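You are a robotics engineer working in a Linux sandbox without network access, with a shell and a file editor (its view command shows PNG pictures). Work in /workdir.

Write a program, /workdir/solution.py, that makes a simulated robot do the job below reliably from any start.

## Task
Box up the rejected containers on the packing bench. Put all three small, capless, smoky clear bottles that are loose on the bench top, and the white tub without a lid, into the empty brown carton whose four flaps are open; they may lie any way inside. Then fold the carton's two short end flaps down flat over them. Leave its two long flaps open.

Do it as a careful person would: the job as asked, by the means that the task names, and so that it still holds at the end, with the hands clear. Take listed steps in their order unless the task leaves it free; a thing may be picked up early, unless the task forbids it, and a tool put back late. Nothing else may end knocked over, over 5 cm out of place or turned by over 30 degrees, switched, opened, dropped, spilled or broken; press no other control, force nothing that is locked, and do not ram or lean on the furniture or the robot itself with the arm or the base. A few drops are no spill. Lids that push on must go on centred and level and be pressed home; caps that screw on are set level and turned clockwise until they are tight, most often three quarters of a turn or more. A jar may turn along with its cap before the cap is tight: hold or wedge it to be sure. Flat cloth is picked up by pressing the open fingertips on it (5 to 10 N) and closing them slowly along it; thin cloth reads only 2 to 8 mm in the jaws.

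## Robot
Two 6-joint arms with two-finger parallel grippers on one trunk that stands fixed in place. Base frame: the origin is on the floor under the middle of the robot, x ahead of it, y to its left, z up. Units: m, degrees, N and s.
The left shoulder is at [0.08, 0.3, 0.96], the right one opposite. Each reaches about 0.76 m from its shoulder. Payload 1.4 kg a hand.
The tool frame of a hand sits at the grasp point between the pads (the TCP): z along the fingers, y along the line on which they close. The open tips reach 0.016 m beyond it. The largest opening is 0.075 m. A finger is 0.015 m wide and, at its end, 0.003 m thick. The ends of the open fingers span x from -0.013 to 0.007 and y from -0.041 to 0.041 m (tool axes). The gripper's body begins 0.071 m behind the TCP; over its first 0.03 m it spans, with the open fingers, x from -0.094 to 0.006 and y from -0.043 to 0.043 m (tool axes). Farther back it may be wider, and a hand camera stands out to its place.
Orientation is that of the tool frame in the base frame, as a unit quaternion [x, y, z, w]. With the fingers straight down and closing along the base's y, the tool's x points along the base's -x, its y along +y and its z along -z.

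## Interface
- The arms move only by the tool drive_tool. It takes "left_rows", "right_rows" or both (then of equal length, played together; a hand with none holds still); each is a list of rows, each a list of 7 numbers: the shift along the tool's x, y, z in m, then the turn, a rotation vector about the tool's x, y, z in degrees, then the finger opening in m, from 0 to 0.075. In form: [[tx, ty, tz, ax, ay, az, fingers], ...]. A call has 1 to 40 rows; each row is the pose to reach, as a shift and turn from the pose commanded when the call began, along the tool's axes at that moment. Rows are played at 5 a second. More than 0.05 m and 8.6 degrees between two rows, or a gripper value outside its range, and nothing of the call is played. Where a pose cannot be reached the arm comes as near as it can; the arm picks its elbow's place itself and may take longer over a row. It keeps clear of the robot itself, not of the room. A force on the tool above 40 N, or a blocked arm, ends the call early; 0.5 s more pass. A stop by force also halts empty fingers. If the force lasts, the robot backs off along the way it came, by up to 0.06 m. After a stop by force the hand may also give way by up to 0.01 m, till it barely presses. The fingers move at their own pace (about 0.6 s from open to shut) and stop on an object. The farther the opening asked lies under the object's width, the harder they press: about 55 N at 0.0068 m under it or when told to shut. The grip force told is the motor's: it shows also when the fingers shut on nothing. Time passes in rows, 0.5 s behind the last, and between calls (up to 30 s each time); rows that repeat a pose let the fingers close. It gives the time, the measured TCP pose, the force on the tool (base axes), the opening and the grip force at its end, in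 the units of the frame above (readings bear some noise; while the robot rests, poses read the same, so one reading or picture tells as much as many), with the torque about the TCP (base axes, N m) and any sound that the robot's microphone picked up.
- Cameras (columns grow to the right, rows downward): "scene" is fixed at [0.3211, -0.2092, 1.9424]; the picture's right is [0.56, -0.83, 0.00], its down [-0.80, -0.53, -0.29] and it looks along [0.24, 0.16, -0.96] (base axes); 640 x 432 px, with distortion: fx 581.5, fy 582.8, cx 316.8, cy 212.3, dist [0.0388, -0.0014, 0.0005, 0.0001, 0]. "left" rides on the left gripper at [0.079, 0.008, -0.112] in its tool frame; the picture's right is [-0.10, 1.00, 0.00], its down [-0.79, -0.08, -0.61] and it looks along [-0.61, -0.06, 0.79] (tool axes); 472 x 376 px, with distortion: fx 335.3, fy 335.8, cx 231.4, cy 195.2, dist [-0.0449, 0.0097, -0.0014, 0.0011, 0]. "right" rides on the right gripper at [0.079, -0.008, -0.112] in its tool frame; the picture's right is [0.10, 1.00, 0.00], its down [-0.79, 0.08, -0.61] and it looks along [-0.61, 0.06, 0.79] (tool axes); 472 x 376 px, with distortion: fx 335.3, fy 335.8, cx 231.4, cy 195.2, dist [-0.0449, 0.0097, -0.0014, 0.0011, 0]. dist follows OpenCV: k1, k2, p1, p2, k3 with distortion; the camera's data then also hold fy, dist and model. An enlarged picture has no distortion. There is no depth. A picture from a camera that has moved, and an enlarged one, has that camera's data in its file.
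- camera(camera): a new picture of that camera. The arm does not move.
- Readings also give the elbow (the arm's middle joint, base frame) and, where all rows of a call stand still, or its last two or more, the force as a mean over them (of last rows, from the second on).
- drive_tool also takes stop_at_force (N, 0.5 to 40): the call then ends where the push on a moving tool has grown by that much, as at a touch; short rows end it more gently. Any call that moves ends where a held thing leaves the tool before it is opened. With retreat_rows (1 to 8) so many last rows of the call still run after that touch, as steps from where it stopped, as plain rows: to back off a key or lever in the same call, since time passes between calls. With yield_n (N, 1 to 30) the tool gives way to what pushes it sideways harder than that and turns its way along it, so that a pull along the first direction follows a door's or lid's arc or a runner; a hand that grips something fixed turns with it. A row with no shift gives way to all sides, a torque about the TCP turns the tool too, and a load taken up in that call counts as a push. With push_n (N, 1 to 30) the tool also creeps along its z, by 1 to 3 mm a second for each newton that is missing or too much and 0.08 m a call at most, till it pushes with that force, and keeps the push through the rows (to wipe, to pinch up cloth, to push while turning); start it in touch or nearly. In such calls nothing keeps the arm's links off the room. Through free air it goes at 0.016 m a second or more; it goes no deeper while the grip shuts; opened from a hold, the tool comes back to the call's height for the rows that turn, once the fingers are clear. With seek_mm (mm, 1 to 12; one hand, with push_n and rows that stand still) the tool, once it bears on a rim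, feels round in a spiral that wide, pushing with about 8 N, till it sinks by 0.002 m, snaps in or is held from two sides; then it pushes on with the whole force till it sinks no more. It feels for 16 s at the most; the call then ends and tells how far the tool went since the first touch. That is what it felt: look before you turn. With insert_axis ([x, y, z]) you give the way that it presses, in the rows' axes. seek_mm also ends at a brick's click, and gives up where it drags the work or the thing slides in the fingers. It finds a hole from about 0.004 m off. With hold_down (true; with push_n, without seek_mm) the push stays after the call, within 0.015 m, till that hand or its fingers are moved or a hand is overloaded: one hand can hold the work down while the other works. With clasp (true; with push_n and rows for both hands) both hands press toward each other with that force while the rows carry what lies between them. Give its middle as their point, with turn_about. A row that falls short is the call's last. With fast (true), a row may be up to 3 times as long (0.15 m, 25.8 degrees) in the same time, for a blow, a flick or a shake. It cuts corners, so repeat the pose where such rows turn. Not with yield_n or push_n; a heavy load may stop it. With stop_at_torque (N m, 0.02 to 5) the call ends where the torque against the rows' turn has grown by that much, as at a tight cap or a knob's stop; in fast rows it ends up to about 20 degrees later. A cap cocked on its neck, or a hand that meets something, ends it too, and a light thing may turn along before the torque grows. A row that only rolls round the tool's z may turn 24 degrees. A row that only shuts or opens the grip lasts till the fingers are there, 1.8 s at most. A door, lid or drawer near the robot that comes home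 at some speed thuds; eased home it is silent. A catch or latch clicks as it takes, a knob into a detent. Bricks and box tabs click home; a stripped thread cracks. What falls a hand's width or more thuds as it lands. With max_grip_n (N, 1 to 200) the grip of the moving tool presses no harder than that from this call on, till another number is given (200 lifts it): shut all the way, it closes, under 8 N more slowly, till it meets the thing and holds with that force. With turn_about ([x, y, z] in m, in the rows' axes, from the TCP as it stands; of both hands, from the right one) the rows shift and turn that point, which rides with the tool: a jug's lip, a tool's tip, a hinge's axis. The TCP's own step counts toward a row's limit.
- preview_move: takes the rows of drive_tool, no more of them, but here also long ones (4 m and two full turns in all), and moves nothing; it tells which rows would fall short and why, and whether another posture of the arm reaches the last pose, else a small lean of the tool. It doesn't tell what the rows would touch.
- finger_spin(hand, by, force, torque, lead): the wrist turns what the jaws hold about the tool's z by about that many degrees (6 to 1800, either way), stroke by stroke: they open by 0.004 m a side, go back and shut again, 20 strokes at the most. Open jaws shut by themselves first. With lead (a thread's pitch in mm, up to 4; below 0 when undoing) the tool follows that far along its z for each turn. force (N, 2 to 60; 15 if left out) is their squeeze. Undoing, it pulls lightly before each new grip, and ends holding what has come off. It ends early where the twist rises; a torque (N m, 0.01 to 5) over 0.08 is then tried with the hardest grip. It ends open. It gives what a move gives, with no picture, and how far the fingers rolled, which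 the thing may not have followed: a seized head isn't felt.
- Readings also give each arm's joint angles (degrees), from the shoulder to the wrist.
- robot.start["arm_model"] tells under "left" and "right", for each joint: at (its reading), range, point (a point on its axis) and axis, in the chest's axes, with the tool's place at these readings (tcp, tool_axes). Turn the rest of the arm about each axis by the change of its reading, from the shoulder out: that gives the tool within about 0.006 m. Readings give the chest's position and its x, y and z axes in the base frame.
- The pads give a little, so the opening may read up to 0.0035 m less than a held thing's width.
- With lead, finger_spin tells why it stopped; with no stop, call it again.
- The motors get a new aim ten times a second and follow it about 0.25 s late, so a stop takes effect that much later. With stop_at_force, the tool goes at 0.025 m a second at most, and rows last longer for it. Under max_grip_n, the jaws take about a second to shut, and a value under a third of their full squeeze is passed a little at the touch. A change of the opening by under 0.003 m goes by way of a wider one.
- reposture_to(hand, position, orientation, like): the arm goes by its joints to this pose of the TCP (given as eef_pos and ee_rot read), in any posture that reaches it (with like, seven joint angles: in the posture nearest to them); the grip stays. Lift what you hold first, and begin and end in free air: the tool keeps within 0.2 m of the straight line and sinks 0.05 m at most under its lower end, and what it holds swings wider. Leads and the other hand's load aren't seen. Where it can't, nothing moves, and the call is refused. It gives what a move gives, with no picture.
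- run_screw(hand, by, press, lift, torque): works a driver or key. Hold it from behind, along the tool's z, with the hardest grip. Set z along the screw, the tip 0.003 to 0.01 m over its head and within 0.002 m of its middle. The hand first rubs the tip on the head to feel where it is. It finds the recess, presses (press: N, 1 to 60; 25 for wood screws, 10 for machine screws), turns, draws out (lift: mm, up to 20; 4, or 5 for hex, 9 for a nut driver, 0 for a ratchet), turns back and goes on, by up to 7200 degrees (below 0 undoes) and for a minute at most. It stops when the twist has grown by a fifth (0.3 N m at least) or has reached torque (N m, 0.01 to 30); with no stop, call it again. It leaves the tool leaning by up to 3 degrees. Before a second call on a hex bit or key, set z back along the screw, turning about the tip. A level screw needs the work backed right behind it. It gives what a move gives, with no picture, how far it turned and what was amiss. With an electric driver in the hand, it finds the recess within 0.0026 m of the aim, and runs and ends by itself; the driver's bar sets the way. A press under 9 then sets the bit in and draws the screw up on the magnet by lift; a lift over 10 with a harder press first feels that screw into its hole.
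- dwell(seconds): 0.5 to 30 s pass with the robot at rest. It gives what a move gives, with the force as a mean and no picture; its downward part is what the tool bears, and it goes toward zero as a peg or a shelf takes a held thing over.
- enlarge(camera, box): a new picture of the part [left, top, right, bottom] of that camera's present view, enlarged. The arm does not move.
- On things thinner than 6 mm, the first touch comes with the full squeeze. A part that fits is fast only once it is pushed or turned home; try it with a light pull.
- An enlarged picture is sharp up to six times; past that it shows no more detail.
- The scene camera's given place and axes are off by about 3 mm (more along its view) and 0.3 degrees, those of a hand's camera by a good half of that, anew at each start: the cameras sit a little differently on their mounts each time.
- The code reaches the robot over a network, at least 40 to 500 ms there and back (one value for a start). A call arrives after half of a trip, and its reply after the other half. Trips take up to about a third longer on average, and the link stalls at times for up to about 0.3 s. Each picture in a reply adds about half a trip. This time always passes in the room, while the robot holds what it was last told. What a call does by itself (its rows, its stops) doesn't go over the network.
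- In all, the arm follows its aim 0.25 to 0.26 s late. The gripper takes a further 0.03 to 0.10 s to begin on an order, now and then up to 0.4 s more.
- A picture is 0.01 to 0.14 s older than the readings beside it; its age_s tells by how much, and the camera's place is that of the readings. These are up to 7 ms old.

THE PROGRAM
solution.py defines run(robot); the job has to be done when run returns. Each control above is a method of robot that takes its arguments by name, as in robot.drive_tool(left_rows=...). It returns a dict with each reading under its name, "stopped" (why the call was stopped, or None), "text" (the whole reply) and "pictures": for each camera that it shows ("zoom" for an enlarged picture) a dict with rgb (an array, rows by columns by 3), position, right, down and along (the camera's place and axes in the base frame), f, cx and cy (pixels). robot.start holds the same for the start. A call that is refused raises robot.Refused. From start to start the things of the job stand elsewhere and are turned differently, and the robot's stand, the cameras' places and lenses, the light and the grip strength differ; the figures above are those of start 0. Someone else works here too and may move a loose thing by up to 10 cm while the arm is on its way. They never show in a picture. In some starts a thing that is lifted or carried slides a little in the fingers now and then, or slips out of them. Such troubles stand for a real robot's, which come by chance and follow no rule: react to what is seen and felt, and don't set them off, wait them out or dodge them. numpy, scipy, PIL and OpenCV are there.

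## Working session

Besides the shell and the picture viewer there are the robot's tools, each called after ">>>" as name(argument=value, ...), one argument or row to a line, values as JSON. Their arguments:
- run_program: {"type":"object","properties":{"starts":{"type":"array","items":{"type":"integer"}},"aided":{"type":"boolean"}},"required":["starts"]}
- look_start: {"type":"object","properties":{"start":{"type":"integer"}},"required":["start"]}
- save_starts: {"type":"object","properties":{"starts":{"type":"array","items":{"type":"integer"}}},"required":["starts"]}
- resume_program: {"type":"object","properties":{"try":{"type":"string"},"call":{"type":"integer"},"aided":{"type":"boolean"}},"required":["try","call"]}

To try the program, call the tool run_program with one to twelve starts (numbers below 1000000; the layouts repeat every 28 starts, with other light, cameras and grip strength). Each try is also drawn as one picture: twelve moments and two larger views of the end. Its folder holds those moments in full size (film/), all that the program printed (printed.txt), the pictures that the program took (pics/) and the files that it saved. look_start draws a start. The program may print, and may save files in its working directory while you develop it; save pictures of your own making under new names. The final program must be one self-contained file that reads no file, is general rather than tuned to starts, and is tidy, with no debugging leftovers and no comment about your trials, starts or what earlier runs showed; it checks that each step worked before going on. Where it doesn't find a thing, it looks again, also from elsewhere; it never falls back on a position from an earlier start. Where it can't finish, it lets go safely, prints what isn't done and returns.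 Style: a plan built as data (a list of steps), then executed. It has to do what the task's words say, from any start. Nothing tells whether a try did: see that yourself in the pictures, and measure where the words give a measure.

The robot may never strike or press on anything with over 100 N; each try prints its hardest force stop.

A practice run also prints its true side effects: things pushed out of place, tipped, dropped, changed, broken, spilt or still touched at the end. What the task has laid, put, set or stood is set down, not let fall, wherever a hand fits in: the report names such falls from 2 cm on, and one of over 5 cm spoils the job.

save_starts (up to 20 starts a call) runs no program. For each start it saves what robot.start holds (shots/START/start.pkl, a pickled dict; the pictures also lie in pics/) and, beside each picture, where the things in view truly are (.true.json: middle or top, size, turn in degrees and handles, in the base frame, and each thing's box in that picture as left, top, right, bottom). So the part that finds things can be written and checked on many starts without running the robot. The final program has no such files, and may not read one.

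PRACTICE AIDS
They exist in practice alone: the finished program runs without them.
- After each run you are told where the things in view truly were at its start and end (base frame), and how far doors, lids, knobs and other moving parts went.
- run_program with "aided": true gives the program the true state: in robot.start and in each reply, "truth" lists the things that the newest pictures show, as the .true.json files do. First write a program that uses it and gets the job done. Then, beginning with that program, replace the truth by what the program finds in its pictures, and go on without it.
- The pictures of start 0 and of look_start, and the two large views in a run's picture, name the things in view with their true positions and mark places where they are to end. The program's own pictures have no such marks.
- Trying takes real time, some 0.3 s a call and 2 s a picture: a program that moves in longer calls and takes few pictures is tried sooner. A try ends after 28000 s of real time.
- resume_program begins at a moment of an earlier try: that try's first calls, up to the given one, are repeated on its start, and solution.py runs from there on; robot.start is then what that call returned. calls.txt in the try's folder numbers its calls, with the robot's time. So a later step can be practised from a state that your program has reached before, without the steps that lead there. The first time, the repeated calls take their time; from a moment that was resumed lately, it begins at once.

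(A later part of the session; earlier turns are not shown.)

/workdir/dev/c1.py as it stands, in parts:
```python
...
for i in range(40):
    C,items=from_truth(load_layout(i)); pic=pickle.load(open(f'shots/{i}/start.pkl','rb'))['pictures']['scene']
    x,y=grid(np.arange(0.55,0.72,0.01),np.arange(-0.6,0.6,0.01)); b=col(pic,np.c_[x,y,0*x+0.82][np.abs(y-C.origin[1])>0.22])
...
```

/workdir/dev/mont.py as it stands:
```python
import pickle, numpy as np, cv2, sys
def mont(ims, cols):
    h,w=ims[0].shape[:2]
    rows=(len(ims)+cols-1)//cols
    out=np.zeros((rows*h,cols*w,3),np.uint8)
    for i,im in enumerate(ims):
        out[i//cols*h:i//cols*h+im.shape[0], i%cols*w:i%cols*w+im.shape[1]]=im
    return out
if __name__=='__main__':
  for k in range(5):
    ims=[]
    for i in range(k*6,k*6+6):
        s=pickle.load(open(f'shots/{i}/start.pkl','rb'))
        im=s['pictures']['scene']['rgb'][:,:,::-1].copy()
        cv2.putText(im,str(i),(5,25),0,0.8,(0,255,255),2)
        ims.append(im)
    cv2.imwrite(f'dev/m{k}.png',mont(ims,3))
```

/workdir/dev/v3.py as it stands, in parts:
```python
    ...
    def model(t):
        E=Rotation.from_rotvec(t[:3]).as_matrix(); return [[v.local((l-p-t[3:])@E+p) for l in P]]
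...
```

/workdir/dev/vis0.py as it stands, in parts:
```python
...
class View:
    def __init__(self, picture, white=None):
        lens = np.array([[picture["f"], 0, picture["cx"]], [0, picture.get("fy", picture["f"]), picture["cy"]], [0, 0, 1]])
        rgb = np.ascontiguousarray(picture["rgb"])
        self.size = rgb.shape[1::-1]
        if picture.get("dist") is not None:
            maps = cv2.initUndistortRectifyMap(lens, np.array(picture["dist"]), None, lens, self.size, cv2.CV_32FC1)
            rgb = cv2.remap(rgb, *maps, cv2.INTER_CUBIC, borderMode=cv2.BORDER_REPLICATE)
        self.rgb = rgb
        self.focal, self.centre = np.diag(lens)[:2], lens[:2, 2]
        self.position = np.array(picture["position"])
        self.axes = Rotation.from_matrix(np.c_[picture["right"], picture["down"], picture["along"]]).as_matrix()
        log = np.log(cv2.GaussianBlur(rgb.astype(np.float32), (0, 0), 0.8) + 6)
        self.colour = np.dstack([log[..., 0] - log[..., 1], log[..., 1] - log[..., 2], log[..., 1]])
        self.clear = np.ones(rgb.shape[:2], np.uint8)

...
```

```bash
mkdir -p /workdir/src; cd /workdir; cat > src/a_arm.py <<'E'
"""Pack three amber bottles and a white tub into the open carton, then fold its short flaps down.

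The carton and the containers are found by matching models of them to the pictures. Each arm is calibrated by
looking at the carton, and every move is planned round the things on the bench. Lengths are in metres, joint angles
in radians and all other angles in degrees.
"""
from collections import Counter, namedtuple

import cv2
import numpy as np
from scipy.optimize import minimize
from scipy.spatial.transform import Rotation

UP = np.array([0.0, 0.0, 1.0])
SIDES = {"left": 1, "right": -1}


def unit(v):
    return v / np.linalg.norm(v, axis=-1, keepdims=True)


def dot(a, b):
    return (a * b).sum(-1)


def grid(*ranges):
    """All combinations of the given values, one row for each range."""
    return np.stack(np.meshgrid(*ranges, indexing="ij"), -1).reshape(-1, len(ranges)).T


def ramp(value, zero, one):
    return np.clip((value - zero) / (one - zero), 0, 1).astype(np.float32)


def bearing(v):
    return np.degrees(np.arctan2(v[..., 1], v[..., 0]))


def turn(axis, degrees):
    """Rotation matrices about a coordinate axis."""
    a = np.radians(np.asarray(degrees, float))
    i, j = {"x": (1, 2), "y": (2, 0), "z": (0, 1)}[axis]
    m = np.broadcast_to(np.eye(3), a.shape + (3, 3)).copy()
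    m[..., i, i] = m[..., j, j] = np.cos(a)
    m[..., j, i], m[..., i, j] = np.sin(a), -np.sin(a)
    return m


def tool_axes(heading, pitch, roll=0.0):
    """The tool's axes with the fingers leaning from straight down by pitch, towards heading."""
    return turn("z", heading) @ turn("y", 180 - np.asarray(pitch, float)) @ turn("z", roll)


# ---------------------------------------------------------------- the arm

UPPER_ARM, FOREARM, WRIST_LINK, TCP_AHEAD, TCP_ASIDE = 0.264, 0.2522, 0.0739, 0.1663, 0.044
JOINT_LOW = np.radians([-120, -80, 11, -70, -84, -112])
JOINT_HIGH = np.radians([120, 110, 155, 97, 84, 112])
JOINT_LEVER = np.array([0.55, 0.55, 0.4, 0.25, 0.17, 0.12])
WIDE_OPEN = 0.075
# A finger in slices: its z, how far its back reaches along x, and its thickness.
FINGER = [(0.016, -0.008, 0.003), (0.002, -0.017, 0.006), (-0.014, -0.029, 0.010),
          (-0.030, -0.047, 0.016), (-0.047, -0.091, 0.024), (-0.066, -0.094, 0.024)]


def arm_base(side):
    return np.array([0.06, 0.3 * SIDES[side], 0.96])


def forward(side, q):
    """The TCP, the tool's axes, and each joint's origin and axis."""
    c, s = np.cos(q[..., :1]), np.sin(q[..., :1])
    out, across = np.concatenate([c, s, 0 * c], -1), np.concatenate([-s, c, 0 * c], -1)
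    lean = np.cumsum(q[..., 1:4], -1)[..., None]
    links = np.sin(lean) * out[..., None, :] + np.cos(lean) * UP
    base = arm_base(side) + 0 * out
    shoulder = base + 0.02 * out
    elbow = shoulder + UPPER_ARM * links[..., 0, :]
    knuckle = elbow + FOREARM * links[..., 1, :]
    wrist = knuckle + WRIST_LINK * links[..., 2, :]
    under = np.cross(across, links[..., 2, :])
    z = np.cos(q[..., 4:5]) * links[..., 2, :] + np.sin(q[..., 4:5]) * across
    x = np.cos(q[..., 5:]) * under + np.sin(q[..., 5:]) * np.cross(z, under)
    origins = np.stack([base, shoulder, elbow, knuckle, wrist, wrist], -2)
    axes = np.stack([UP + 0 * out, across, across, across, -under, z], -2)
    return wrist + TCP_AHEAD * z + TCP_ASIDE * x, np.stack([x, np.cross(z, x), z], -1), origins, axes


def inverse(side, p, rot):
    """The joint angles for tool poses, elbow up, and whether they are within the joints' ranges."""
    x, z = rot[..., 0], rot[..., 2]
    wrist = p - TCP_AHEAD * z - TCP_ASIDE * x - arm_base(side)
    out = unit(wrist * [1, 1, 0])
    across = np.cross(UP, out)
    link = unit(z - dot(z, across)[..., None] * across)
    knuckle = wrist - WRIST_LINK * link - 0.02 * out
    cosine = (dot(knuckle, knuckle) - UPPER_ARM ** 2 - FOREARM ** 2) / (2 * UPPER_ARM * FOREARM)
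    elbow = np.arccos(np.clip(cosine, -1, 1))
    shoulder = (np.arctan2(dot(knuckle, out), knuckle[..., 2])
                - np.arctan2(FOREARM * np.sin(elbow), UPPER_ARM + FOREARM * np.cos(elbow)))
    under = np.cross(across, link)
    q = np.stack(np.broadcast_arrays(
        np.arctan2(out[..., 1], out[..., 0]), shoulder, elbow,
        np.arctan2(dot(link, out), link[..., 2]) % (2 * np.pi) - shoulder - elbow,
        np.arcsin(dot(z, across)), np.arctan2(dot(np.cross(under, x), z), dot(under, x))), -1)
    return q, ((q >= JOINT_LOW) & (q <= JOINT_HIGH)).all(-1)


def hand_spheres(side, opening):
    """Fingers, gripper body and camera as rows of x, y, z and radius in the tool's axes."""
    spheres = [(x, sign * (opening / 2 + thick - 0.002), z, 0.002) for sign in (-1, 1)
               for z, back, thick in FINGER for x in np.linspace(0.005, back + 0.002, int(-back / 0.02) + 2)]
    spheres += [(x, y, -0.075, 0.012) for x in np.linspace(-0.004, -0.084, 5) for y in (-0.033, 0.033)]
    spheres += [(x, y, -0.075, 0.012) for x in (-0.004, -0.084) for y in (-0.011, 0.011)]
    spheres += [(-0.044, 0, z, 0.031) for z in np.linspace(-0.1, -0.17, 4)] + [(-0.08, 0, -0.098, 0.018)]
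    spheres += [(x, 0.006 * SIDES[side], -0.121, 0.006) for x in np.linspace(0, 0.064, 5)]
    return np.array(spheres + [(0.086, 0.008 * SIDES[side], -0.12, 0.017)])


def arm_spheres(side, q, hand):
    """Centres and radii of the spheres of hand, wrist and forearm, and how many joints move each."""
    p, rot, origins, axes = forward(side, q)
    elbow, knuckle, wrist = (origins[..., k:k + 1, :] for k in (2, 3, 4))
    share = np.linspace(0, 1, 8)[:, None]
    centres = [p[..., None, :] + hand[:, :3] @ np.swapaxes(rot, -1, -2),
               wrist + 0.052 * axes[..., 4:5, :], (wrist + knuckle) / 2, knuckle + share * (elbow - knuckle)]
    radii = np.r_[hand[:, 3], 0.036, 0.034, np.full(8, 0.033)]
    return np.concatenate(centres, -2), radii, np.r_[np.full(len(hand), 6), 4, 4, np.full(8, 3)]
E
cat > src/b_things.py <<'E'


# ---------------------------------------------------------------- the things on the bench

BENCH_Z = 0.82
FLOOR_Z = BENCH_Z + 0.006
HALF_LENGTH, HALF_WIDTH, WALL_HEIGHT = 0.155, 0.105, 0.102
Flap = namedtuple("Flap", "facing hinge_out hinge_z half_width length")
# The left and right short flaps, then the near and far long ones.
FLAPS = [Flap(facing, 0.1535, BENCH_Z + 0.1, 0.0995, 0.0995) for facing in (90, -90)]
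FLAPS += [Flap(facing, 0.1032, BENCH_Z + 0.105, 0.1537, 0.1023) for facing in (180, 0)]
Shape = namedtuple("Shape", "count radius length mouth_radius")
SHAPES = {"bottle": Shape(3, 0.023, 0.085, 0.0165), "tub": Shape(1, 0.031, 0.097, 0.031)}


class Solid:
    """A box, or a cylinder along its own z, given by its half sizes."""

    def __init__(self, centre, axes, half, is_round=False):
        self.centre, self.axes, self.half, self.is_round = np.array(centre, float), axes, np.array(half), is_round

    def distance(self, points):
        local = (points - self.centre) @ self.axes
        a, b, c = np.moveaxis(np.abs(local) - self.half, -1, 0)
        if self.is_round:
            a, b = np.hypot(local[..., 0], local[..., 1]) - self.half[0], -1
        inside = np.minimum(np.maximum(np.maximum(a, b), c), 0)
        return np.sqrt(np.maximum(a, 0) ** 2 + np.maximum(b, 0) ** 2 + np.maximum(c, 0) ** 2) + inside

    def corners(self):
        return self.centre + (grid([-1, 1], [-1, 1], [-1, 1]).T * self.half) @ self.axes.T

    def ray_depth(self, origin, rays):
        """How far along each ray the box is met, or 10 where it is missed."""
        start, rays = (origin - self.centre) @ self.axes, rays @ self.axes + 1e-12
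        middle, span = -start / rays, self.half / np.abs(rays)
        near, far = (middle - span).max(-1), (middle + span).min(-1)
        return np.where((near < far) & (far > 0), near, 10.0)


def slab(front, top):
    """Everything beyond x = front and below z = top."""
    return Solid([front + 1, 0, top - 1], np.eye(3), (1, 2, 1))


class Carton:
    """The carton's x, y and yaw, then the angles of its flaps, counted from lying shut."""

    def __init__(self, state):
        self.state = np.array(state, float)
        self.origin, self.yaw, self.angles = np.r_[self.state[:2], 0], self.state[2], self.state[3:]
        self.axes = turn("z", self.yaw)

    def local(self, points):
        return (points - self.origin) @ self.axes

    def world(self, points):
        return self.origin + np.asarray(points) @ self.axes.T

    def holds(self, point, margin=0.0):
        return bool((np.abs(self.local(point)[:2]) < np.array([HALF_WIDTH, HALF_LENGTH]) + margin).all())

    def flap(self, index, angle):
        """A flap at that angle, with its x pointing to its outer face and its z away from the hinge."""
        flap = FLAPS[index]
        wall = turn("z", self.yaw + flap.facing)
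        axes = wall @ turn("y", angle - 90)
        centre = self.origin + flap.hinge_out * wall[:, 0] + flap.hinge_z * UP + flap.length / 2 * axes[:, 2]
        return Solid(centre, axes, (0.0015, flap.half_width, flap.length / 2))

    def flaps(self):
        return [self.flap(index, angle) for index, angle in enumerate(self.angles)]

    def solids(self):
        walls, middle = [], self.origin + (BENCH_Z + WALL_HEIGHT / 2) * UP
        for flap in FLAPS:
            axes = turn("z", self.yaw + flap.facing)
            half = (0.0015, flap.half_width + 0.003, WALL_HEIGHT / 2 + 0.001)
            walls.append(Solid(middle + flap.hinge_out * axes[:, 0], axes, half))
        return walls + self.flaps()

    def corners(self):
        """The corners of the body and of each flap."""
        body = Solid(self.origin + (BENCH_Z + WALL_HEIGHT / 2) * UP, self.axes,
                     (HALF_WIDTH, HALF_LENGTH, WALL_HEIGHT / 2))
        return np.array([solid.corners() for solid in [body] + self.flaps()])


class Item:
    """A bottle or the tub; its axis points to its mouth."""

    def __init__(self, kind, centre, axis=UP):
        self.kind, self.centre, self.axis = kind, np.array(centre, float), np.array(axis, float)
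        self.shape = SHAPES[kind]
        self.upright = self.axis[2] > 0.7

    def solid(self, margin=0.0):
        x = unit(np.cross(self.axis, [0.8, 0.1, 0.6]))
        half = np.array([self.shape.radius, self.shape.radius, self.shape.length / 2]) + margin
        return Solid(self.centre, np.c_[x, np.cross(self.axis, x), self.axis], half, True)

    def spheres(self):
        radius, reach = self.shape.radius, self.shape.length / 2
        around = np.radians(np.arange(0, 360, 45))
        rim = np.c_[np.cos(around), np.sin(around)] * (radius - 0.005)
        local = [(0, 0, z, radius) for z in np.array([-1, 0, 1]) * (reach - radius)]
        local = np.array(local + [(x, y, z, 0.005) for x, y in rim for z in (0.005 - reach, reach - 0.005)])
        return np.c_[self.centre + local[:, :3] @ self.solid().axes.T, local[:, 3]]
E
cat > src/c_vision.py <<'E'


# ---------------------------------------------------------------- seeing

def read(image, pixels):
    """The image's values at any array of pixel positions; zero outside the image."""
    count = pixels.size // 2
    rows = np.resize(pixels.astype(np.float32), (count // 1024 + 1, 1024, 2))
    values = cv2.remap(image, rows, None, cv2.INTER_LINEAR)
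    return values.reshape(-1, *image.shape[2:])[:count].reshape(pixels.shape[:-1] + image.shape[2:])


def camera_pose(picture):
    axes = np.c_[picture["right"], picture["down"], picture["along"]]
    return np.array(picture["position"], float), Rotation.from_matrix(axes).as_matrix()


class View:
    """An undistorted picture, the pose of its camera, and maps of what it shows."""

    def __init__(self, picture, position, axes):
        self.position, self.axes = position, axes
        self.focal = np.array([picture["f"], picture.get("fy", picture["f"])])
        self.centre = np.array([picture["cx"], picture["cy"]])
        rgb = np.asarray(picture["rgb"], np.float32)
        self.size = rgb.shape[1::-1]
        if picture.get("dist") is not None:
            lens = np.vstack([np.c_[np.diag(self.focal), self.centre], UP])
            maps = cv2.initUndistortRectifyMap(lens, np.array(picture["dist"]), None, lens, self.size, cv2.CV_32FC1)
            rgb = cv2.remap(rgb, *maps, cv2.INTER_LINEAR, borderMode=cv2.BORDER_REPLICATE)
        red, green, blue = np.moveaxis(np.log(cv2.GaussianBlur(rgb, (0, 0), 0.8) + 6), -1, 0)
        self.colour = np.dstack([red - green, green - blue, green])
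        self.clear = np.ones(green.shape, np.uint8)
        self.cardboard = self.amber = self.edges = self.depth = None

    def local(self, points):
        return (points - self.position) @ self.axes

    def pixels(self, local):
        return self.centre + self.focal * local[..., :2] / np.maximum(local[..., 2:], 0.01)

    def project(self, points):
        return self.pixels(self.local(points))

    def cover(self, spheres):
        """A mask of the convex hull of the spheres."""
        ring = np.radians(np.arange(0, 360, 30))
        rims = self.local(spheres[:, None, :3]) + spheres[:, None, 3:] * np.c_[np.cos(ring), np.sin(ring), 0 * ring]
        hull = cv2.convexHull(self.pixels(rims).reshape(-1, 2).round().astype(np.int32))
        return cv2.fillConvexPoly(np.zeros_like(self.clear), hull, 1) > 0

    def bench_colour(self):
        x, y = grid(np.arange(0.55, 0.73, 0.01), np.arange(-0.6, 0.6, 0.01))
        pixels = self.project(np.c_[x, y, 0 * x + BENCH_Z])
        colours = read(self.colour, pixels[read(self.clear, pixels) > 0])
        return np.median(colours[np.abs(colours[:, :2] - [0.03, 0.1]).max(1) < 0.14], 0)

    def classify(self, bench):
        """Map cardboard and amber by their colour against the bench's, and edges by their doubled direction."""
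        red, yellow, light = np.moveaxis(self.colour - bench, -1, 0)
        self.amber = ramp(red, 0.08, 0.2) * ramp(light - 2 * red, -1.15, -1.45)
        self.cardboard = ramp(red + yellow, 0.08, 0.3) * ramp(yellow - red, 0.32, 0.2) * (1 - self.amber)
        dx, dy = (cv2.Sobel(self.colour, cv2.CV_32F, *order, scale=1 / 8) for order in ((1, 0), (0, 1)))
        xx, yy, xy = (cv2.GaussianBlur(dot(a, b), (0, 0), 1.0) for a, b in ((dx, dx), (dy, dy), (dx, dy)))
        self.edges = cv2.GaussianBlur(np.dstack([xx - yy, 2 * xy]) / (xx + yy + 0.015 ** 2)[..., None], (0, 0), 1.0)

    def limit(self, solids):
        """Note how far each pixel sees before one of the boxes is in the way."""
        across = (np.dstack(np.meshgrid(*(np.arange(1, n, 3) for n in self.size))) - self.centre) / self.focal
        rays = across @ self.axes.T[:2] + self.axes[:, 2]
        depth = np.min([solid.ray_depth(self.position, rays) for solid in solids], 0).astype(np.float32)
        self.depth = cv2.resize(cv2.erode(depth, None), self.size, interpolation=cv2.INTER_NEAREST) * self.clear

    def sees(self, points):
        local = self.local(points)
        return (local[..., 2] > 0.03) & (local[..., 2] < read(self.depth, self.pixels(local).round()))

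    def edge_match(self, points, tangents):
        """From -1 to 1, how well the picture's edges run along the tangents at the points."""
        pixels = self.project(points)
        dx, dy = np.moveaxis(unit(self.project(points + 1e-4 * tangents) - pixels + 1e-9), -1, 0)
        return -dot(read(self.edges, pixels), np.stack([dx * dx - dy * dy, 2 * dx * dy], -1))


def outline(view, boxes):
    """Points along the joint outline of boxes: as weights of the boxes' corners, and their outward normals."""
    covered, corners = np.zeros_like(view.clear), np.vstack(boxes)
    pixels, single = view.pixels(corners), np.eye(len(corners))
    weights, normals = [], []
    for first in range(0, len(corners), 8):
        hull = first + cv2.convexHull(pixels[first:first + 8].astype(np.float32), returnPoints=False)[:, 0]
        cv2.fillConvexPoly(covered, (16 * pixels[hull]).round().astype(np.int32), 1, shift=4)
        following = np.roll(hull, -1)
        sides = pixels[following] - pixels[hull]
        walked = np.r_[0, np.cumsum(np.linalg.norm(sides, axis=1))]
        share, side = np.modf(np.interp(np.arange(0.5, walked[-1], 4), walked, np.arange(len(walked))))
        side, share = side.astype(int), share[:, None]
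        weights.append((1 - share) * single[hull[side]] + share * single[following[side]])
        normals.append(unit(sides[side])[:, ::-1] * [1, -1])
    weights, normals = np.vstack(weights), np.vstack(normals)
    pixels = view.pixels(weights @ corners)
    shown = (read(covered, pixels + 2.5 * normals) == 0) & (read(view.clear, pixels) > 0)
    return weights[shown], normals[shown]


def fit_carton(views, model, spread, widths):
    """Find the parameters, about zero with the given spread, that lay the carton's outline on its edges.

    The model gives the carton's corners in each camera's axes. Each outline point is drawn to the cardboard edges
    near it, within a width in pixels that shrinks. Also returns how well each view bears the outline out, 0 to 1.
    """
    count = len(spread)
    params = np.zeros(count)
    for width in widths:
        steps = np.arange(-int(4 * width) - 2, int(4 * width) + 3.0)
        shapes = np.array([model(p * spread) for p in params + np.vstack([np.zeros(count), 0.01 * np.eye(count)])])
        slopes, edges, owners = [], [], []
        for k, view in enumerate(views):
            weights, normals = outline(view, shapes[0, k])
            pixels = view.pixels(weights @ shapes[:, k].reshape(count + 1, -1, 3))
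            across = pixels[0][:, None] + normals[:, None] * steps[:, None]
            profile, clear = read(view.cardboard, across), read(view.clear, across)
            edges.append(np.maximum(profile[:, :-4] - profile[:, 4:], 0) ** 2 * clear[:, :-4] * clear[:, 4:])
            slopes.append(100 * dot(pixels[1:] - pixels[0], normals).T)
            owners += [k] * len(normals)
        slopes, edges, steps, change = np.vstack(slopes), np.vstack(edges), steps[2:-2], np.zeros(count)
        for _ in range(8):
            near = edges * np.exp(-0.5 * ((steps - (slopes @ change)[:, None]) / width) ** 2)
            mass = near.sum(1) + 1e-9
            trust = mass / (mass + 0.5)
            pull = slopes.T * trust / (4 * width ** 2)
            change = np.linalg.solve(pull @ slopes + np.eye(count), pull @ (near @ steps / mass) - params)
        params = params + change
    return params * spread, np.bincount(owners, trust, len(views)) / (np.bincount(owners, None, len(views)) + 10)


def spot_carton(view):
    """Roughly where a patch of cardboard of the open carton's size lies on the bench."""
    x, y, yaw = grid(np.arange(0.5, 0.74, 0.01), np.arange(-0.3, 0.31, 0.01), np.arange(-25, 26, 5))
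    u, v = grid(np.linspace(-1, 1, 7), np.linspace(-1, 1, 9))
    border = np.maximum(np.abs(u), np.abs(v)) == 1
    inner = np.c_[u * (HALF_WIDTH + 0.01), v * (HALF_LENGTH + 0.005), 0 * u + BENCH_Z + 0.16]
    outer = np.c_[u * (HALF_WIDTH + 0.055), v * (HALF_LENGTH + 0.045), 0 * u + BENCH_Z + 0.16][border]
    inside, outside = (read(view.cardboard, view.project(np.c_[x, y, 0 * x][:, None] + points @ turn("z", -yaw)))
                       for points in (inner, outer))
    best = np.argmax(2 * inside.mean(1) - outside.mean(1))
    return Carton([x[best], y[best], yaw[best], 102, 102, 107, 107])


def refine_carton(view, guess):
    spread = np.array([0.015, 0.015, 4, 4, 4, 4, 4])
    change, support = fit_carton([view], lambda p: [view.local(Carton(guess.state + p).corners())], spread,
                                 (12, 8, 5, 3, 2, 1.2, 1.2))
    return Carton(guess.state + change), support[0]


def contour_marks(kind):
    """Points on a container's contour, as rows of height, radius, angle round it and whether it is on a rim."""
    shape = SHAPES[kind]
    top = shape.length / 2
    shoulder = top - 0.03 if shape.mouth_radius < shape.radius else top - 0.015
    marks = [(top, shape.mouth_radius - 0.001, angle, 1) for angle in range(0, 360, 20)]
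    marks += [(0.002 - top, shape.radius - 0.002, angle, 1) for angle in range(210, 331, 24)]
    marks += [(z, shape.radius - 0.0005, angle, 0) for z in np.linspace(0.008 - top, shoulder, 6) for angle in (0, 180)]
    marks += [(z, shape.mouth_radius, angle, 0) for z in (top - 0.003, top - 0.008) for angle in (0, 180)]
    return np.array(marks).T


def likeness(views, kind, centres, axes):
    """From -1 to 1, how well the views show such a container at each of the poses."""
    height, radius, angle, on_rim = contour_marks(kind)[:, :, None]
    cos, sin = np.cos(np.radians(angle)), np.sin(np.radians(angle))
    total, seen = np.zeros(len(centres)), np.zeros(len(centres))
    for view in views:
        ray = unit(centres - view.position)[:, None]
        aside = unit(np.cross(ray, axes[:, None]) + 1e-9)
        away = np.cross(axes[:, None], aside)
        rim = radius * (cos * aside + sin * away)
        points = centres[:, None] + height * axes[:, None] + rim
        tangents = np.where(on_rim, cos * away - sin * aside, np.cross(aside, ray))
        amber = read(view.amber, view.project(0.7 * points + 0.3 * centres[:, None]))
        match = view.edge_match(points, tangents)
        match = 0.6 * match + 0.6 * amber - 0.2 if kind == "bottle" else match - amber
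        visible = view.sees(points)
        total += (match * visible).mean(1)
        seen += visible.mean(1)
    return total / (seen + 0.25)


def resting(kind, carton, x, y, heading=None):
    """Centres and axes of containers on the bench or the carton's floor, upright or lying towards heading."""
    shape = SHAPES[kind]
    u, v, _ = np.abs(carton.local(np.c_[x, y, 0 * x])).T
    ground = np.where((u < HALF_WIDTH) & (v < HALF_LENGTH), FLOOR_Z, BENCH_Z)
    if heading is None:
        return np.c_[x, y, ground + shape.length / 2], np.tile(UP, (len(x), 1))
    return np.c_[x, y, ground + shape.radius], turn("z", heading)[:, :, 0]


def best_item(views, kind, carton, places, lying):
    """The pose, at or near one of the places, that looks most like such a container, and its likeness."""
    poses = np.vstack([places.T, np.zeros(len(places))])
    offsets = [grid([0], [0], np.arange(0, 360, 15) if lying else [0])]
    offsets += [grid(*[step * np.arange(-2, 3)] * 2, [-2e3 * step, 0, 2e3 * step] if lying else [0])
                for step in (0.003, 0.001)]
    for offset, keep in zip(offsets, (30, 5, 1)):
        poses = (poses[:, :, None] + offset[:, None]).reshape(3, -1)
        centres, axes = resting(kind, carton, poses[0], poses[1], poses[2] if lying else None)
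        scores = np.concatenate([likeness(views, kind, centres[k:k + 4000], axes[k:k + 4000])
                                 for k in range(0, len(centres), 4000)])
        best = np.argsort(-scores)[:keep]
        poses = poses[:, best]
    return Item(kind, centres[best[0]], axes[best[0]]), scores[best[0]]


def find_items(views, carton, least=0.33):
    """The containers that the views show, on the bench or in the carton."""
    for view in views:
        view.limit(carton.solids())
    items = []
    for kind, shape in SHAPES.items():
        for _ in range(shape.count):
            best, best_score = None, least
            for lying, step in ((False, 0.005), (True, 0.008)):
                places = grid(np.arange(0.47, 0.87, step), np.arange(-0.7, 0.7, step)).T
                centres = resting(kind, carton, *places.T, 0 * places[:, 0] if lying else None)[0]
                free = np.min([s.distance(centres) for s in carton.solids()[:4] + [i.solid() for i in items]], 0)
                hints = [view.sees(centres) * (read(cv2.dilate(view.amber, None, iterations=6), view.project(centres))
                                               if kind == "bottle" else 1) for view in views]
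                places = places[(free > 0.7 * shape.radius) & (np.max(hints, 0) > 0.5)]
                if len(places) and best_score < 0.55:
                    item, score = best_item(views, kind, carton, places, lying)
                    if score - 0.05 * lying > best_score:
                        best, best_score = item, score
            if best is None:
                break
            best.score = best_score
            items.append(best)
            for view in views:
                view.depth[view.cover(best.spheres() + [0, 0, 0, 0.002])] = 0
    return items
E
cat > dev/common.py <<'E'
import sys,pickle,glob,time,json,os; sys.path.insert(0,'dev')
for f in sorted(glob.glob('src/[a-y]_*.py')): exec(compile(open(f).read(),f,'exec'))
from mont import mont
np.set_printoptions(precision=2,suppress=True,linewidth=200)
def is_item(t): return 'bottle' in t['name'] or 'tub' in t['name']
def kind_of(t): return 'bottle' if 'bottle' in t['name'] else 'tub'
def load_layout(i):
    th={}
    for c in ['scene','left','right']:
        for t in json.load(open(f'shots/{i}/pics/000_{c}.true.json'))['things']: th[(t['name'],tuple(t['centre']))]=t
    return list(th.values())
def from_truth(th):
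    c=[t for t in th if t['name']=='bench carton'][0]; fl=(103,100,109,106) if c['yaw']<0 else (100,103,106,109)
    return Carton([*c['centre'][:2],c['yaw']%180-90,*fl]),[Item(kind_of(t),t['centre']) for t in th if is_item(t)]
def draw_item(im,v,it,col=(0,255,0),k=1):
    h,r,a,_=contour_marks(it.kind)[:,:,None]; aside=unit(np.cross(unit(it.centre-v.position),it.axis)); away=np.cross(it.axis,aside)
    for u in v.project(it.centre+h*it.axis+r*(np.cos(np.radians(a))*aside+np.sin(np.radians(a))*away)): cv2.circle(im,tuple((((u+.5)*k-.5)*16).round().astype(int)),14,col,-1,cv2.LINE_AA,4)
E
cat > dev/t1.py <<'E'
exec(open('dev/common.py').read())
ims=[]
for run in sorted(glob.glob('runs/006*')):
    L=pickle.load(open(run+'/log.pkl','rb')); C,items=from_truth(load_layout(int(run.split('start')[1])))
    mk=lambda p:View(p,*camera_pose(p))
    v=mk(L[0][2]['pictures']['scene']); bench=v.bench_colour(); v.classify(bench); t0=time.time(); g=spot_carton(v)
    P=[r['pictures']['zoom'] for tag,cam,r,rep in L if tag in('carton','tile')]; V=[mk(p) for p in P]
    for v in V: v.classify(bench)
    c,sup=refine_carton(V[0],g); t1=time.time(); found=find_items(V,c)
    print(run,(g.state-C.state)[:3]*[1e3,1e3,1],(c.state-C.state)*[1e3,1e3,1,1,1,1,1],'%.2f'%sup,'%.1f %.1f'%(t1-t0,time.time()-t1))
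    for f in found:
        d=min((f.centre-k.centre for k in items if k.kind==f.kind),key=np.linalg.norm); print('   ',f.kind,f.upright,(d*1e3).round(1),round(f.score,2))
        k=max(range(3),key=lambda k:-np.abs(V[k].project(f.centre)-[320,217]).max()); v=V[k]; u=v.project(f.centre)
        for src in(P[k]['rgb'][:,:,::-1].copy(),np.dstack([v.amber*255,v.cardboard*90,np.linalg.norm(v.edges,axis=-1)*255]).astype(np.uint8)):
            im=cv2.resize(src,None,fx=2,fy=2); draw_item(im,v,f,k=2); ims.append(cv2.getRectSubPix(im,(230,230),tuple(u*2)))
cv2.imwrite('dev/v.png',mont(ims,8))
E
python3 dev/t1.py
```

```text
runs/006_start0 [ 9.  3. -9.] [-2.79 -1.47 -0.36 -1.31 -0.77 -1.12  0.18] 0.75 0.2 0.8
    bottle True [-1.   0.   0.5] 0.77
    bottle True [-2.   1.   0.5] 0.77
    bottle True [-2.   0.   0.5] 0.71
    tub True [-2.  -3.  -0.5] 0.69
runs/006_start1 [-8.  6. -5.] [ 0.15 -1.98  0.34  0.64 -0.34 -0.04  0.  ] 0.78 0.2 1.0
    bottle True [0.  0.  0.5] 0.76
    bottle True [ 1.  -4.   0.5] 0.61
    bottle True [ 5.  -5.   0.5] 0.54
    tub True [ 0.   1.  -0.5] 0.68
runs/006_start13 [ 10. -20.  -5.] [ 4.38 -7.48  0.22  0.98 -0.15 -0.18 -0.11] 0.77 0.2 0.7
    bottle True [  5.  -10.    0.5] 0.78
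    bottle True [  7.  -11.    0.5] 0.77
    bottle True [ 3.  -5.   0.5] 0.63
    tub True [ 4.  -8.  -0.5] 0.78
runs/006_start17 [0. 0. 5.] [ 1.45 -6.92 -0.33 -1.1  -0.58 -0.77 -1.01] 0.76 0.2 0.7
    bottle True [ 0.  -7.   0.5] 0.76
    bottle True [  4.  -10.    0.5] 0.73
    bottle True [ 1.  -6.   0.5] 0.71
    tub True [ 3.  -5.  -0.5] 0.64
runs/006_start3 [7. 8. 5.] [-2.01  0.46  0.16 -0.64 -0.08 -0.42 -0.83] 0.76 0.2 0.9
    bottle True [0.  2.  0.5] 0.72
    bottle True [-2.   3.   0.5] 0.7
    bottle True [-4.   2.   0.5] 0.67
    tub True [-1.   2.  -0.5] 0.71
runs/006_start8 [ 5.  1. -6.] [ 1.48  3.07  0.19 -0.58 -0.43 -0.11 -0.74] 0.78 0.2 0.9
    bottle True [2.  4.  0.5] 0.8
    bottle True [-1.   1.   0.5] 0.79
    bottle True [3.  3.  0.5] 0.71
    tub True [ 0.   4.  -0.5] 0.71
```

View /workdir/dev/v.png

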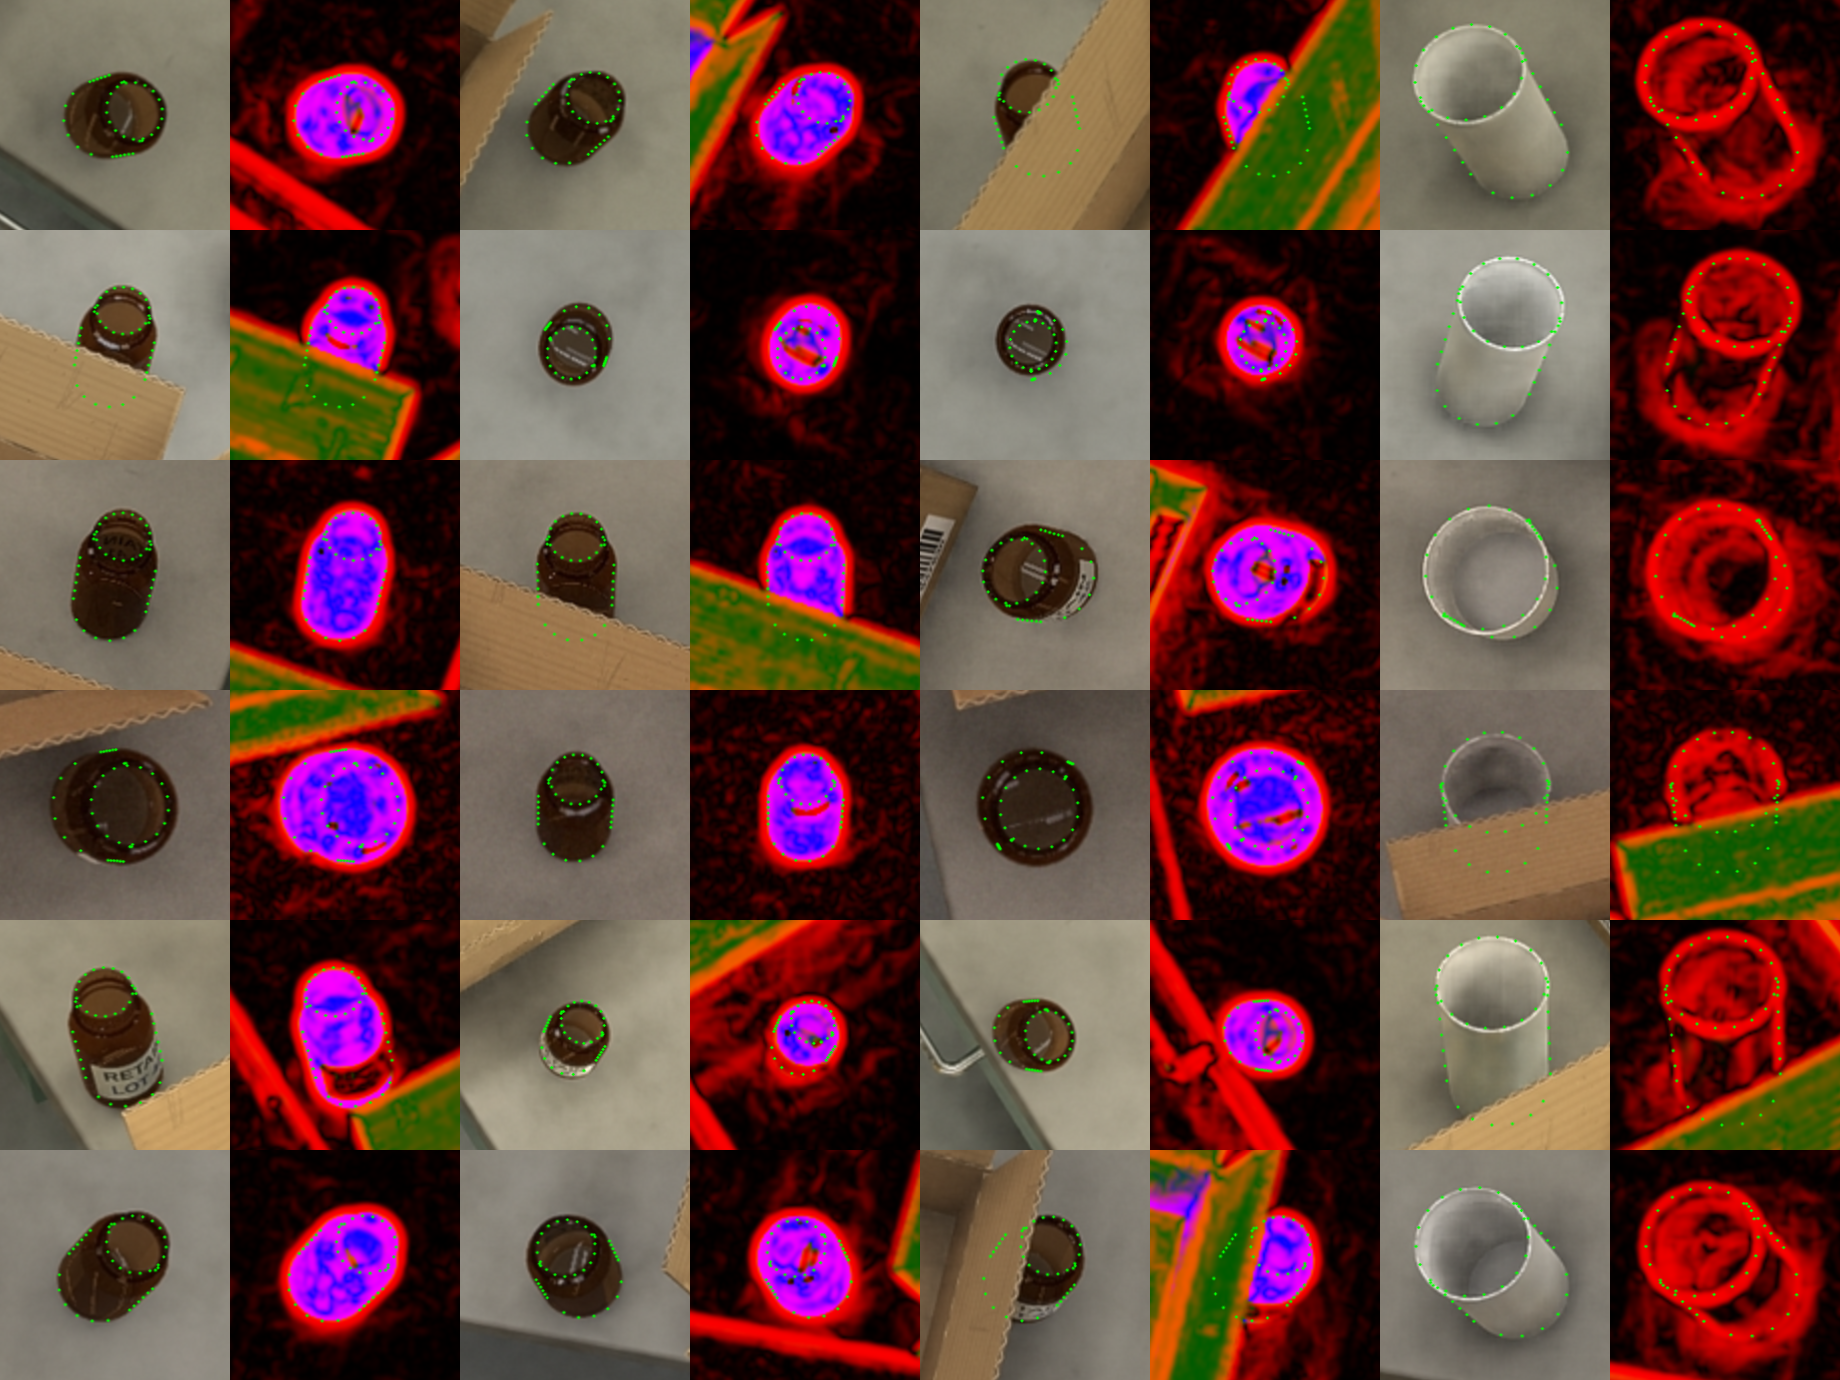

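```bash
cd /workdir; python3 - <<'E'
s=open('src/c_vision.py').read()
s=s.replace("ramp(light - 2 * red, -1.15, -1.45)","ramp(light - 2 * red, -1.3, -1.6)")
s=s.replace('''    marks += [(z, shape.mouth_radius, angle, 0) for z in (top - 0.003, top - 0.008) for angle in (0, 180)]
''','''    if kind == "bottle":
        marks += [(z, shape.mouth_radius, angle, 0) for z in (top - 0.003, top - 0.008) for angle in (0, 180)]
        marks += [(shoulder + 0.002, shape.radius - 0.001, angle, 1) for angle in range(30, 151, 30)]
''').replace('shoulder = top - 0.03 if shape.mouth_radius < shape.radius else top - 0.015','shoulder = top - (0.03 if kind == "bottle" else 0.008)')
open('src/c_vision.py','w').write(s)
E
cat > dev/t2.py <<'E'
exec(open('dev/common.py').read())
SHAPES={k:s._replace(count=s.count+1) for k,s in SHAPES.items()}
mk=lambda p:View(p,*camera_pose(p))
def rep(name,V,c,items):
    found=find_items(V,c,least=0.1); out=''
    for f in found:
        d=min([np.linalg.norm(f.centre-k.centre) for k in items if k.kind==f.kind]+[1])
        out+=' %s%s%.2f'%(f.kind[0],'' if f.upright else 'L',f.score)+('(%d)'%(d*1e3) if d<0.02 else '[%.2f,%.2f]'%tuple(f.centre[:2]))
    print(name,out,flush=True)
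for run in sorted(glob.glob('runs/006*'))+['runs/005_start5','runs/005_start19']:
    L=pickle.load(open(run+'/log.pkl','rb')); v=mk(L[0][2]['pictures']['scene']); bench=v.bench_colour()
    groups=[[r for tag,cam,r,_ in L if tag in('carton','tile')]] if '006' in run else [[r] for tag,cam,r,_ in L if tag=='carton' or cam=='scene'][-3:]
    for g in groups:
        V=[mk(list(r['pictures'].values())[0]) for r in g]
        for v in V: v.classify(bench)
        c,sup=refine_carton(V[0],spot_carton(V[0])); rep(run[-7:],V,c,[Item(kind_of(t),t['centre']) for r in g for t in r['truth'] if is_item(t)])
for i in range(0,40):
    C,items=from_truth(load_layout(i)); v=mk(pickle.load(open(f'shots/{i}/start.pkl','rb'))['pictures']['scene']); v.classify(v.bench_colour())
    c,sup=refine_carton(v,spot_carton(v)); d=(c.state-C.state)
    rep('%d %s %.0f %.2f'%(i,(d[:3]*[1e3,1e3,1]).round().astype(int),np.abs(d[3:]).max(),sup),[v],c,items)
E
time python3 dev/t2.py
```

```text
_start0  b0.74(1) b0.70(5) b0.62(3) b0.16[0.67,0.05] t0.69(4) tL0.62[0.76,0.16]
_start1  b0.72(0) b0.58(4) b0.48(3) t0.68(1) t0.50[0.77,-0.02]
start13  b0.77(11) b0.75(13) b0.62(5) bL0.15[0.81,0.33] t0.77(8) tL0.70[0.82,0.16]
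start17  b0.77(7) b0.71(10) b0.68(7) b0.10[0.68,0.13] t0.63(6) tL0.55[0.53,0.25]
_start3  b0.70(2) b0.62(7) b0.60(4) b0.26[0.50,0.36] t0.71(2) tL0.49[0.75,0.31]
_start8  b0.76(1) b0.75(6) b0.67(4) t0.71(4) tL0.48[0.75,0.15]
_start5  b0.65(4) b0.63(4) b0.63(3) t0.69(2) tL0.46[0.84,-0.01]
_start5  b0.62(3) b0.60(2) b0.59(2) t0.76(2) tL0.48[0.84,-0.01]
_start5  b0.65(5) b0.57(3) b0.55(6) bL0.27[0.68,0.03] tL0.58[0.54,-0.01] tL0.49[0.66,-0.10]
start19  b0.63(4) b0.58(1) b0.47(7) t0.62(4) t0.39[0.81,0.12]
start19  b0.62(4) b0.59(1) b0.47(2) t0.70(5) t0.40[0.81,0.12]
start19  b0.63(5) b0.62(4) b0.59(0) t0.70(6) t0.39[0.81,0.12]
0 [-3 -1  0] 1 0.75  b0.67(2) b0.64(4) b0.47(4) t0.45(3) tL0.46[0.76,0.16]
1 [-1 -2  0] 2 0.73  b0.47(4) b0.47(5) b0.34(6) t0.51[0.47,-0.31] t0.46[0.82,-0.55]
2 [2 1 0] 1 0.75  b0.62(2) b0.50(7) b0.26(9) t0.44(6) tL0.47[0.86,-0.06]
3 [-6  0  0] 2 0.74  b0.60(7) b0.58(7) b0.54(4) t0.53[0.54,-0.29] t0.38(3)
4 [2 2 0] 2 0.74  b0.64(8) b0.63(3) b0.41(4) t0.62(1) tL0.52[0.74,0.19]
5 [-3  1  0] 2 0.74  b0.68(7) b0.64(2) bL0.17[0.51,0.35] t0.57(5) tL0.49[0.48,-0.36]
6 [-5 -6  0] 2 0.73  b0.62(7) b0.56(3) b0.46(2) t0.40[0.47,-0.33] t0.40[0.75,0.15]
7 [2 0 0] 1 0.75  b0.64(5) b0.58(4) b0.57(8) t0.63(5) tL0.52[0.76,0.22]
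8 [1 4 0] 0 0.75  b0.64(2) b0.60(7) b0.50(2) t0.47(7) tL0.46[0.55,-0.35]
9 [-8 -6  1] 1 0.75  b0.56(7) b0.54(10) b0.45(14) t0.54(11) tL0.44[0.82,0.38]
10 [7 3 0] 1 0.74  b0.63(6) b0.58(10) b0.50(10) t0.57(12) t0.48[0.53,-0.30]
11 [-2  0  0] 1 0.74  b0.62(4) b0.61(2) b0.52(3) t0.50(2) tL0.48[0.81,0.37]
12 [-2 -2  0] 0 0.75  b0.63(6) b0.59(3) b0.53(6) tL0.53[0.82,0.38] tL0.52[0.82,0.43]
13 [ 5 -7  0] 1 0.74  b0.65(12) b0.57(8) b0.57(13) t0.63(9) tL0.55[0.81,0.17]
14 [ 4 -2  1] 3 0.71  b0.65(0) b0.62(3) b0.51(4) t0.55(6) tL0.49[0.86,0.18]
15 [0 5 1] 2 0.74  b0.59(5) b0.58(11) b0.55(7) t0.51[0.51,-0.30] tL0.41[0.82,-0.64]
16 [-2 -5  0] 2 0.76  b0.63(8) b0.58(14) b0.52(5) t0.63(1) tL0.45[0.49,-0.50]
17 [ 1 -6  0] 1 0.73  b0.68(10) b0.66(7) b0.55(9) t0.45(4) tL0.45[0.50,-0.32]
18 [-4 -2  0] 1 0.76  b0.65(4) b0.56(9) b0.47(5) t0.57(5) tL0.53[0.75,0.09]
19 [-2 -3  0] 1 0.76  b0.64(8) b0.59(2) b0.47(3) t0.62(4) tL0.49[0.47,0.35]
20 [-3  3 -1] 3 0.70  b0.65(9) b0.56(2) b0.40(6) t0.45(1) tL0.48[0.86,-0.01]
21 [3 3 0] 1 0.72  b0.65(3) b0.62(5) b0.59(10) t0.63(5) tL0.38[0.86,-0.01]
22 [-2  4  0] 1 0.76  b0.66(3) b0.60(7) b0.57(3) t0.45(5) tL0.42[0.85,-0.01]
23 [-2  2  0] 1 0.74  b0.66(1) b0.54(5) b0.53(9) tL0.53[0.47,-0.27] tL0.50[0.87,-0.65]
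24 [-1  3 -1] 1 0.74  b0.63(3) b0.61(6) b0.52(1) t0.66(3) tL0.54[0.48,0.29]
25 [ 3 -6  0] 1 0.74  b0.65(5) b0.62(9) b0.53(5) t0.61(5) t0.43[0.77,0.11]
26 [ 2 -3  0] 1 0.75  b0.65(4) b0.58(8) b0.54(8) t0.59(2) tL0.48[0.82,0.04]
27 [-2 -1  0] 1 0.74  b0.66(2) b0.60(7) b0.58(2) t0.54(2) t0.45[0.53,-0.30]
28 [8 1 0] 1 0.73  b0.64(9) b0.52(13) bL0.33[0.75,-0.30] t0.62(10) t0.42[0.53,-0.36]
29 [-1 -1  1] 1 0.76  b0.62(2) b0.55(1) b0.51(2) t0.51(1) tL0.47[0.85,-0.06]
30 [ 1 -4  0] 1 0.75  b0.61(7) b0.53(11) b0.51(0) t0.66(4) tL0.47[0.76,-0.08]
31 [ 0 -3  0] 3 0.69  b0.62(4) b0.48(7) b0.46(4) t0.44(4) tL0.40[0.86,0.04]
32 [ 2 -1  0] 2 0.75  b0.70(5) b0.61(4) b0.59(8) t0.64(3) tL0.45[0.82,0.04]
33 [-2 -6  0] 2 0.74  b0.47(7) b0.47(8) b0.39(10) tL0.54[0.75,0.17] tL0.62[0.75,0.12]
34 [5 3 0] 1 0.76  b0.60(5) b0.57(10) b0.55(4) tL0.43[0.47,-0.34] tL0.42[0.77,0.05]
35 [2 0 0] 1 0.74  b0.62(4) b0.59(5) b0.57(4) t0.61(3) t0.52[0.54,0.29]
36 [-5  3  0] 1 0.73  b0.62(5) b0.58(10) b0.40(2) t0.51[0.49,-0.29] t0.48(8)
37 [2 2 1] 2 0.71  b0.68(5) b0.65(4) b0.65(7) t0.52(4) tL0.42[0.82,-0.65]
38 [0 1 0] 1 0.76  b0.65(5) b0.60(3) b0.52(3) t0.54(3) t0.44[0.55,-0.30]
39 [-4  1  0] 2 0.74  b0.65(8) b0.57(5) b0.55(1) t0.58(3) tL0.44[0.76,0.05]
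real	2m36.260s
user	2m46.501s
sys	0m3.892s
```

```bash
cd /workdir; python3 - <<'E'
s=open('src/c_vision.py').read()
s=s.replace('''        dx, dy = (cv2.Sobel(''','''        self.pale = ramp(np.hypot(red, yellow), 0.25, 0.13) * ramp(light, -1.1, -0.7)
        brighter = cv2.morphologyEx(light - red - yellow, cv2.MORPH_TOPHAT, np.ones((7, 7)))
        self.bright_line = cv2.GaussianBlur(ramp(brighter, 0.03, 0.1) * ramp(light, -0.6, -0.3), (0, 0), 1.0)
        dx, dy = (cv2.Sobel(''')
s=s.replace('''        amber = read(view.amber, view.project(0.7 * points + 0.3 * centres[:, None]))
        match = view.edge_match(points, tangents)
        match = 0.6 * match + 0.6 * amber - 0.2 if kind == "bottle" else match - amber
''','''        within, match = view.project(0.7 * points + 0.3 * centres[:, None]), view.edge_match(points, tangents)
        if kind == "bottle":
            match = 0.6 * match + 0.6 * read(view.amber, within) - 0.2
        else:
            mouth = read(view.bright_line, view.project(points)) - read(view.bright_line, within) - 0.3
            match = 0.8 * match + 0.6 * (height[:, 0] == height.max()) * mouth + read(view.pale, within) - 1
''')
open('src/c_vision.py','w').write(s)
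E
sed -i 's/for i in range(0,40)/for i in range(0,40,int(sys.argv[1]))/' dev/t2.py; time python3 dev/t2.py 3 | sed 's/ b[L]*0[^ ]*//g'
```

```text
_start0  t0.57(4) tL0.46[0.76,0.16]
_start1  t0.60(1) tL0.35[0.86,0.20]
start13  t0.76(7) tL0.54[0.82,0.17]
start17  t0.65(7) tL0.41[0.51,-0.36]
_start3  t0.59(1) tL0.36[0.75,0.31]
_start8  t0.66(3) tL0.37[0.76,0.15]
_start5  t0.59(3) tL0.34[0.84,-0.01]
_start5  t0.55(2) tL0.35[0.84,-0.01]
_start5  tL0.33[0.84,-0.00] tL0.30[0.52,-0.33]
start19  t0.61(3) tL0.30[0.87,-0.66]
start19  t0.65(4) tL0.30[0.87,-0.66]
start19  t0.65(4) tL0.30[0.87,-0.66]
0 [-3 -1  0] 1 0.75  t0.39(5) tL0.35[0.76,0.16]
3 [-6  0  0] 2 0.74  t0.35[0.54,-0.30] t0.29(3)
6 [-5 -6  0] 2 0.73  tL0.30[0.75,0.25] t0.23[0.47,-0.33]
9 [-8 -6  1] 1 0.75  t0.51(13) tL0.32[0.76,0.04]
12 [-2 -2  0] 0 0.75  tL0.33[0.84,-0.01] tL0.33[0.75,-0.03]
15 [0 5 1] 2 0.74  t0.35[0.51,-0.30] t0.28(9)
18 [-4 -2  0] 1 0.76  t0.56(4) tL0.45[0.75,0.09]
21 [3 3 0] 1 0.72  t0.61(5) tL0.29[0.56,0.29]
24 [-1  3 -1] 1 0.74  t0.61(2) tL0.37[0.48,0.29]
27 [-2 -1  0] 1 0.74  t0.50(2) t0.30[0.52,-0.30]
30 [ 1 -4  0] 1 0.75  t0.65(6) tL0.37[0.76,0.09]
33 [-2 -6  0] 2 0.74  t0.35(10) t0.29[0.77,0.04]
36 [-5  3  0] 1 0.73  t0.40(6) t0.31[0.49,-0.29]
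39 [-4  1  0] 2 0.74  t0.57(3) tL0.34[0.75,0.15]
real	1m40.354s
user	1m46.564s
sys	0m3.043s
```

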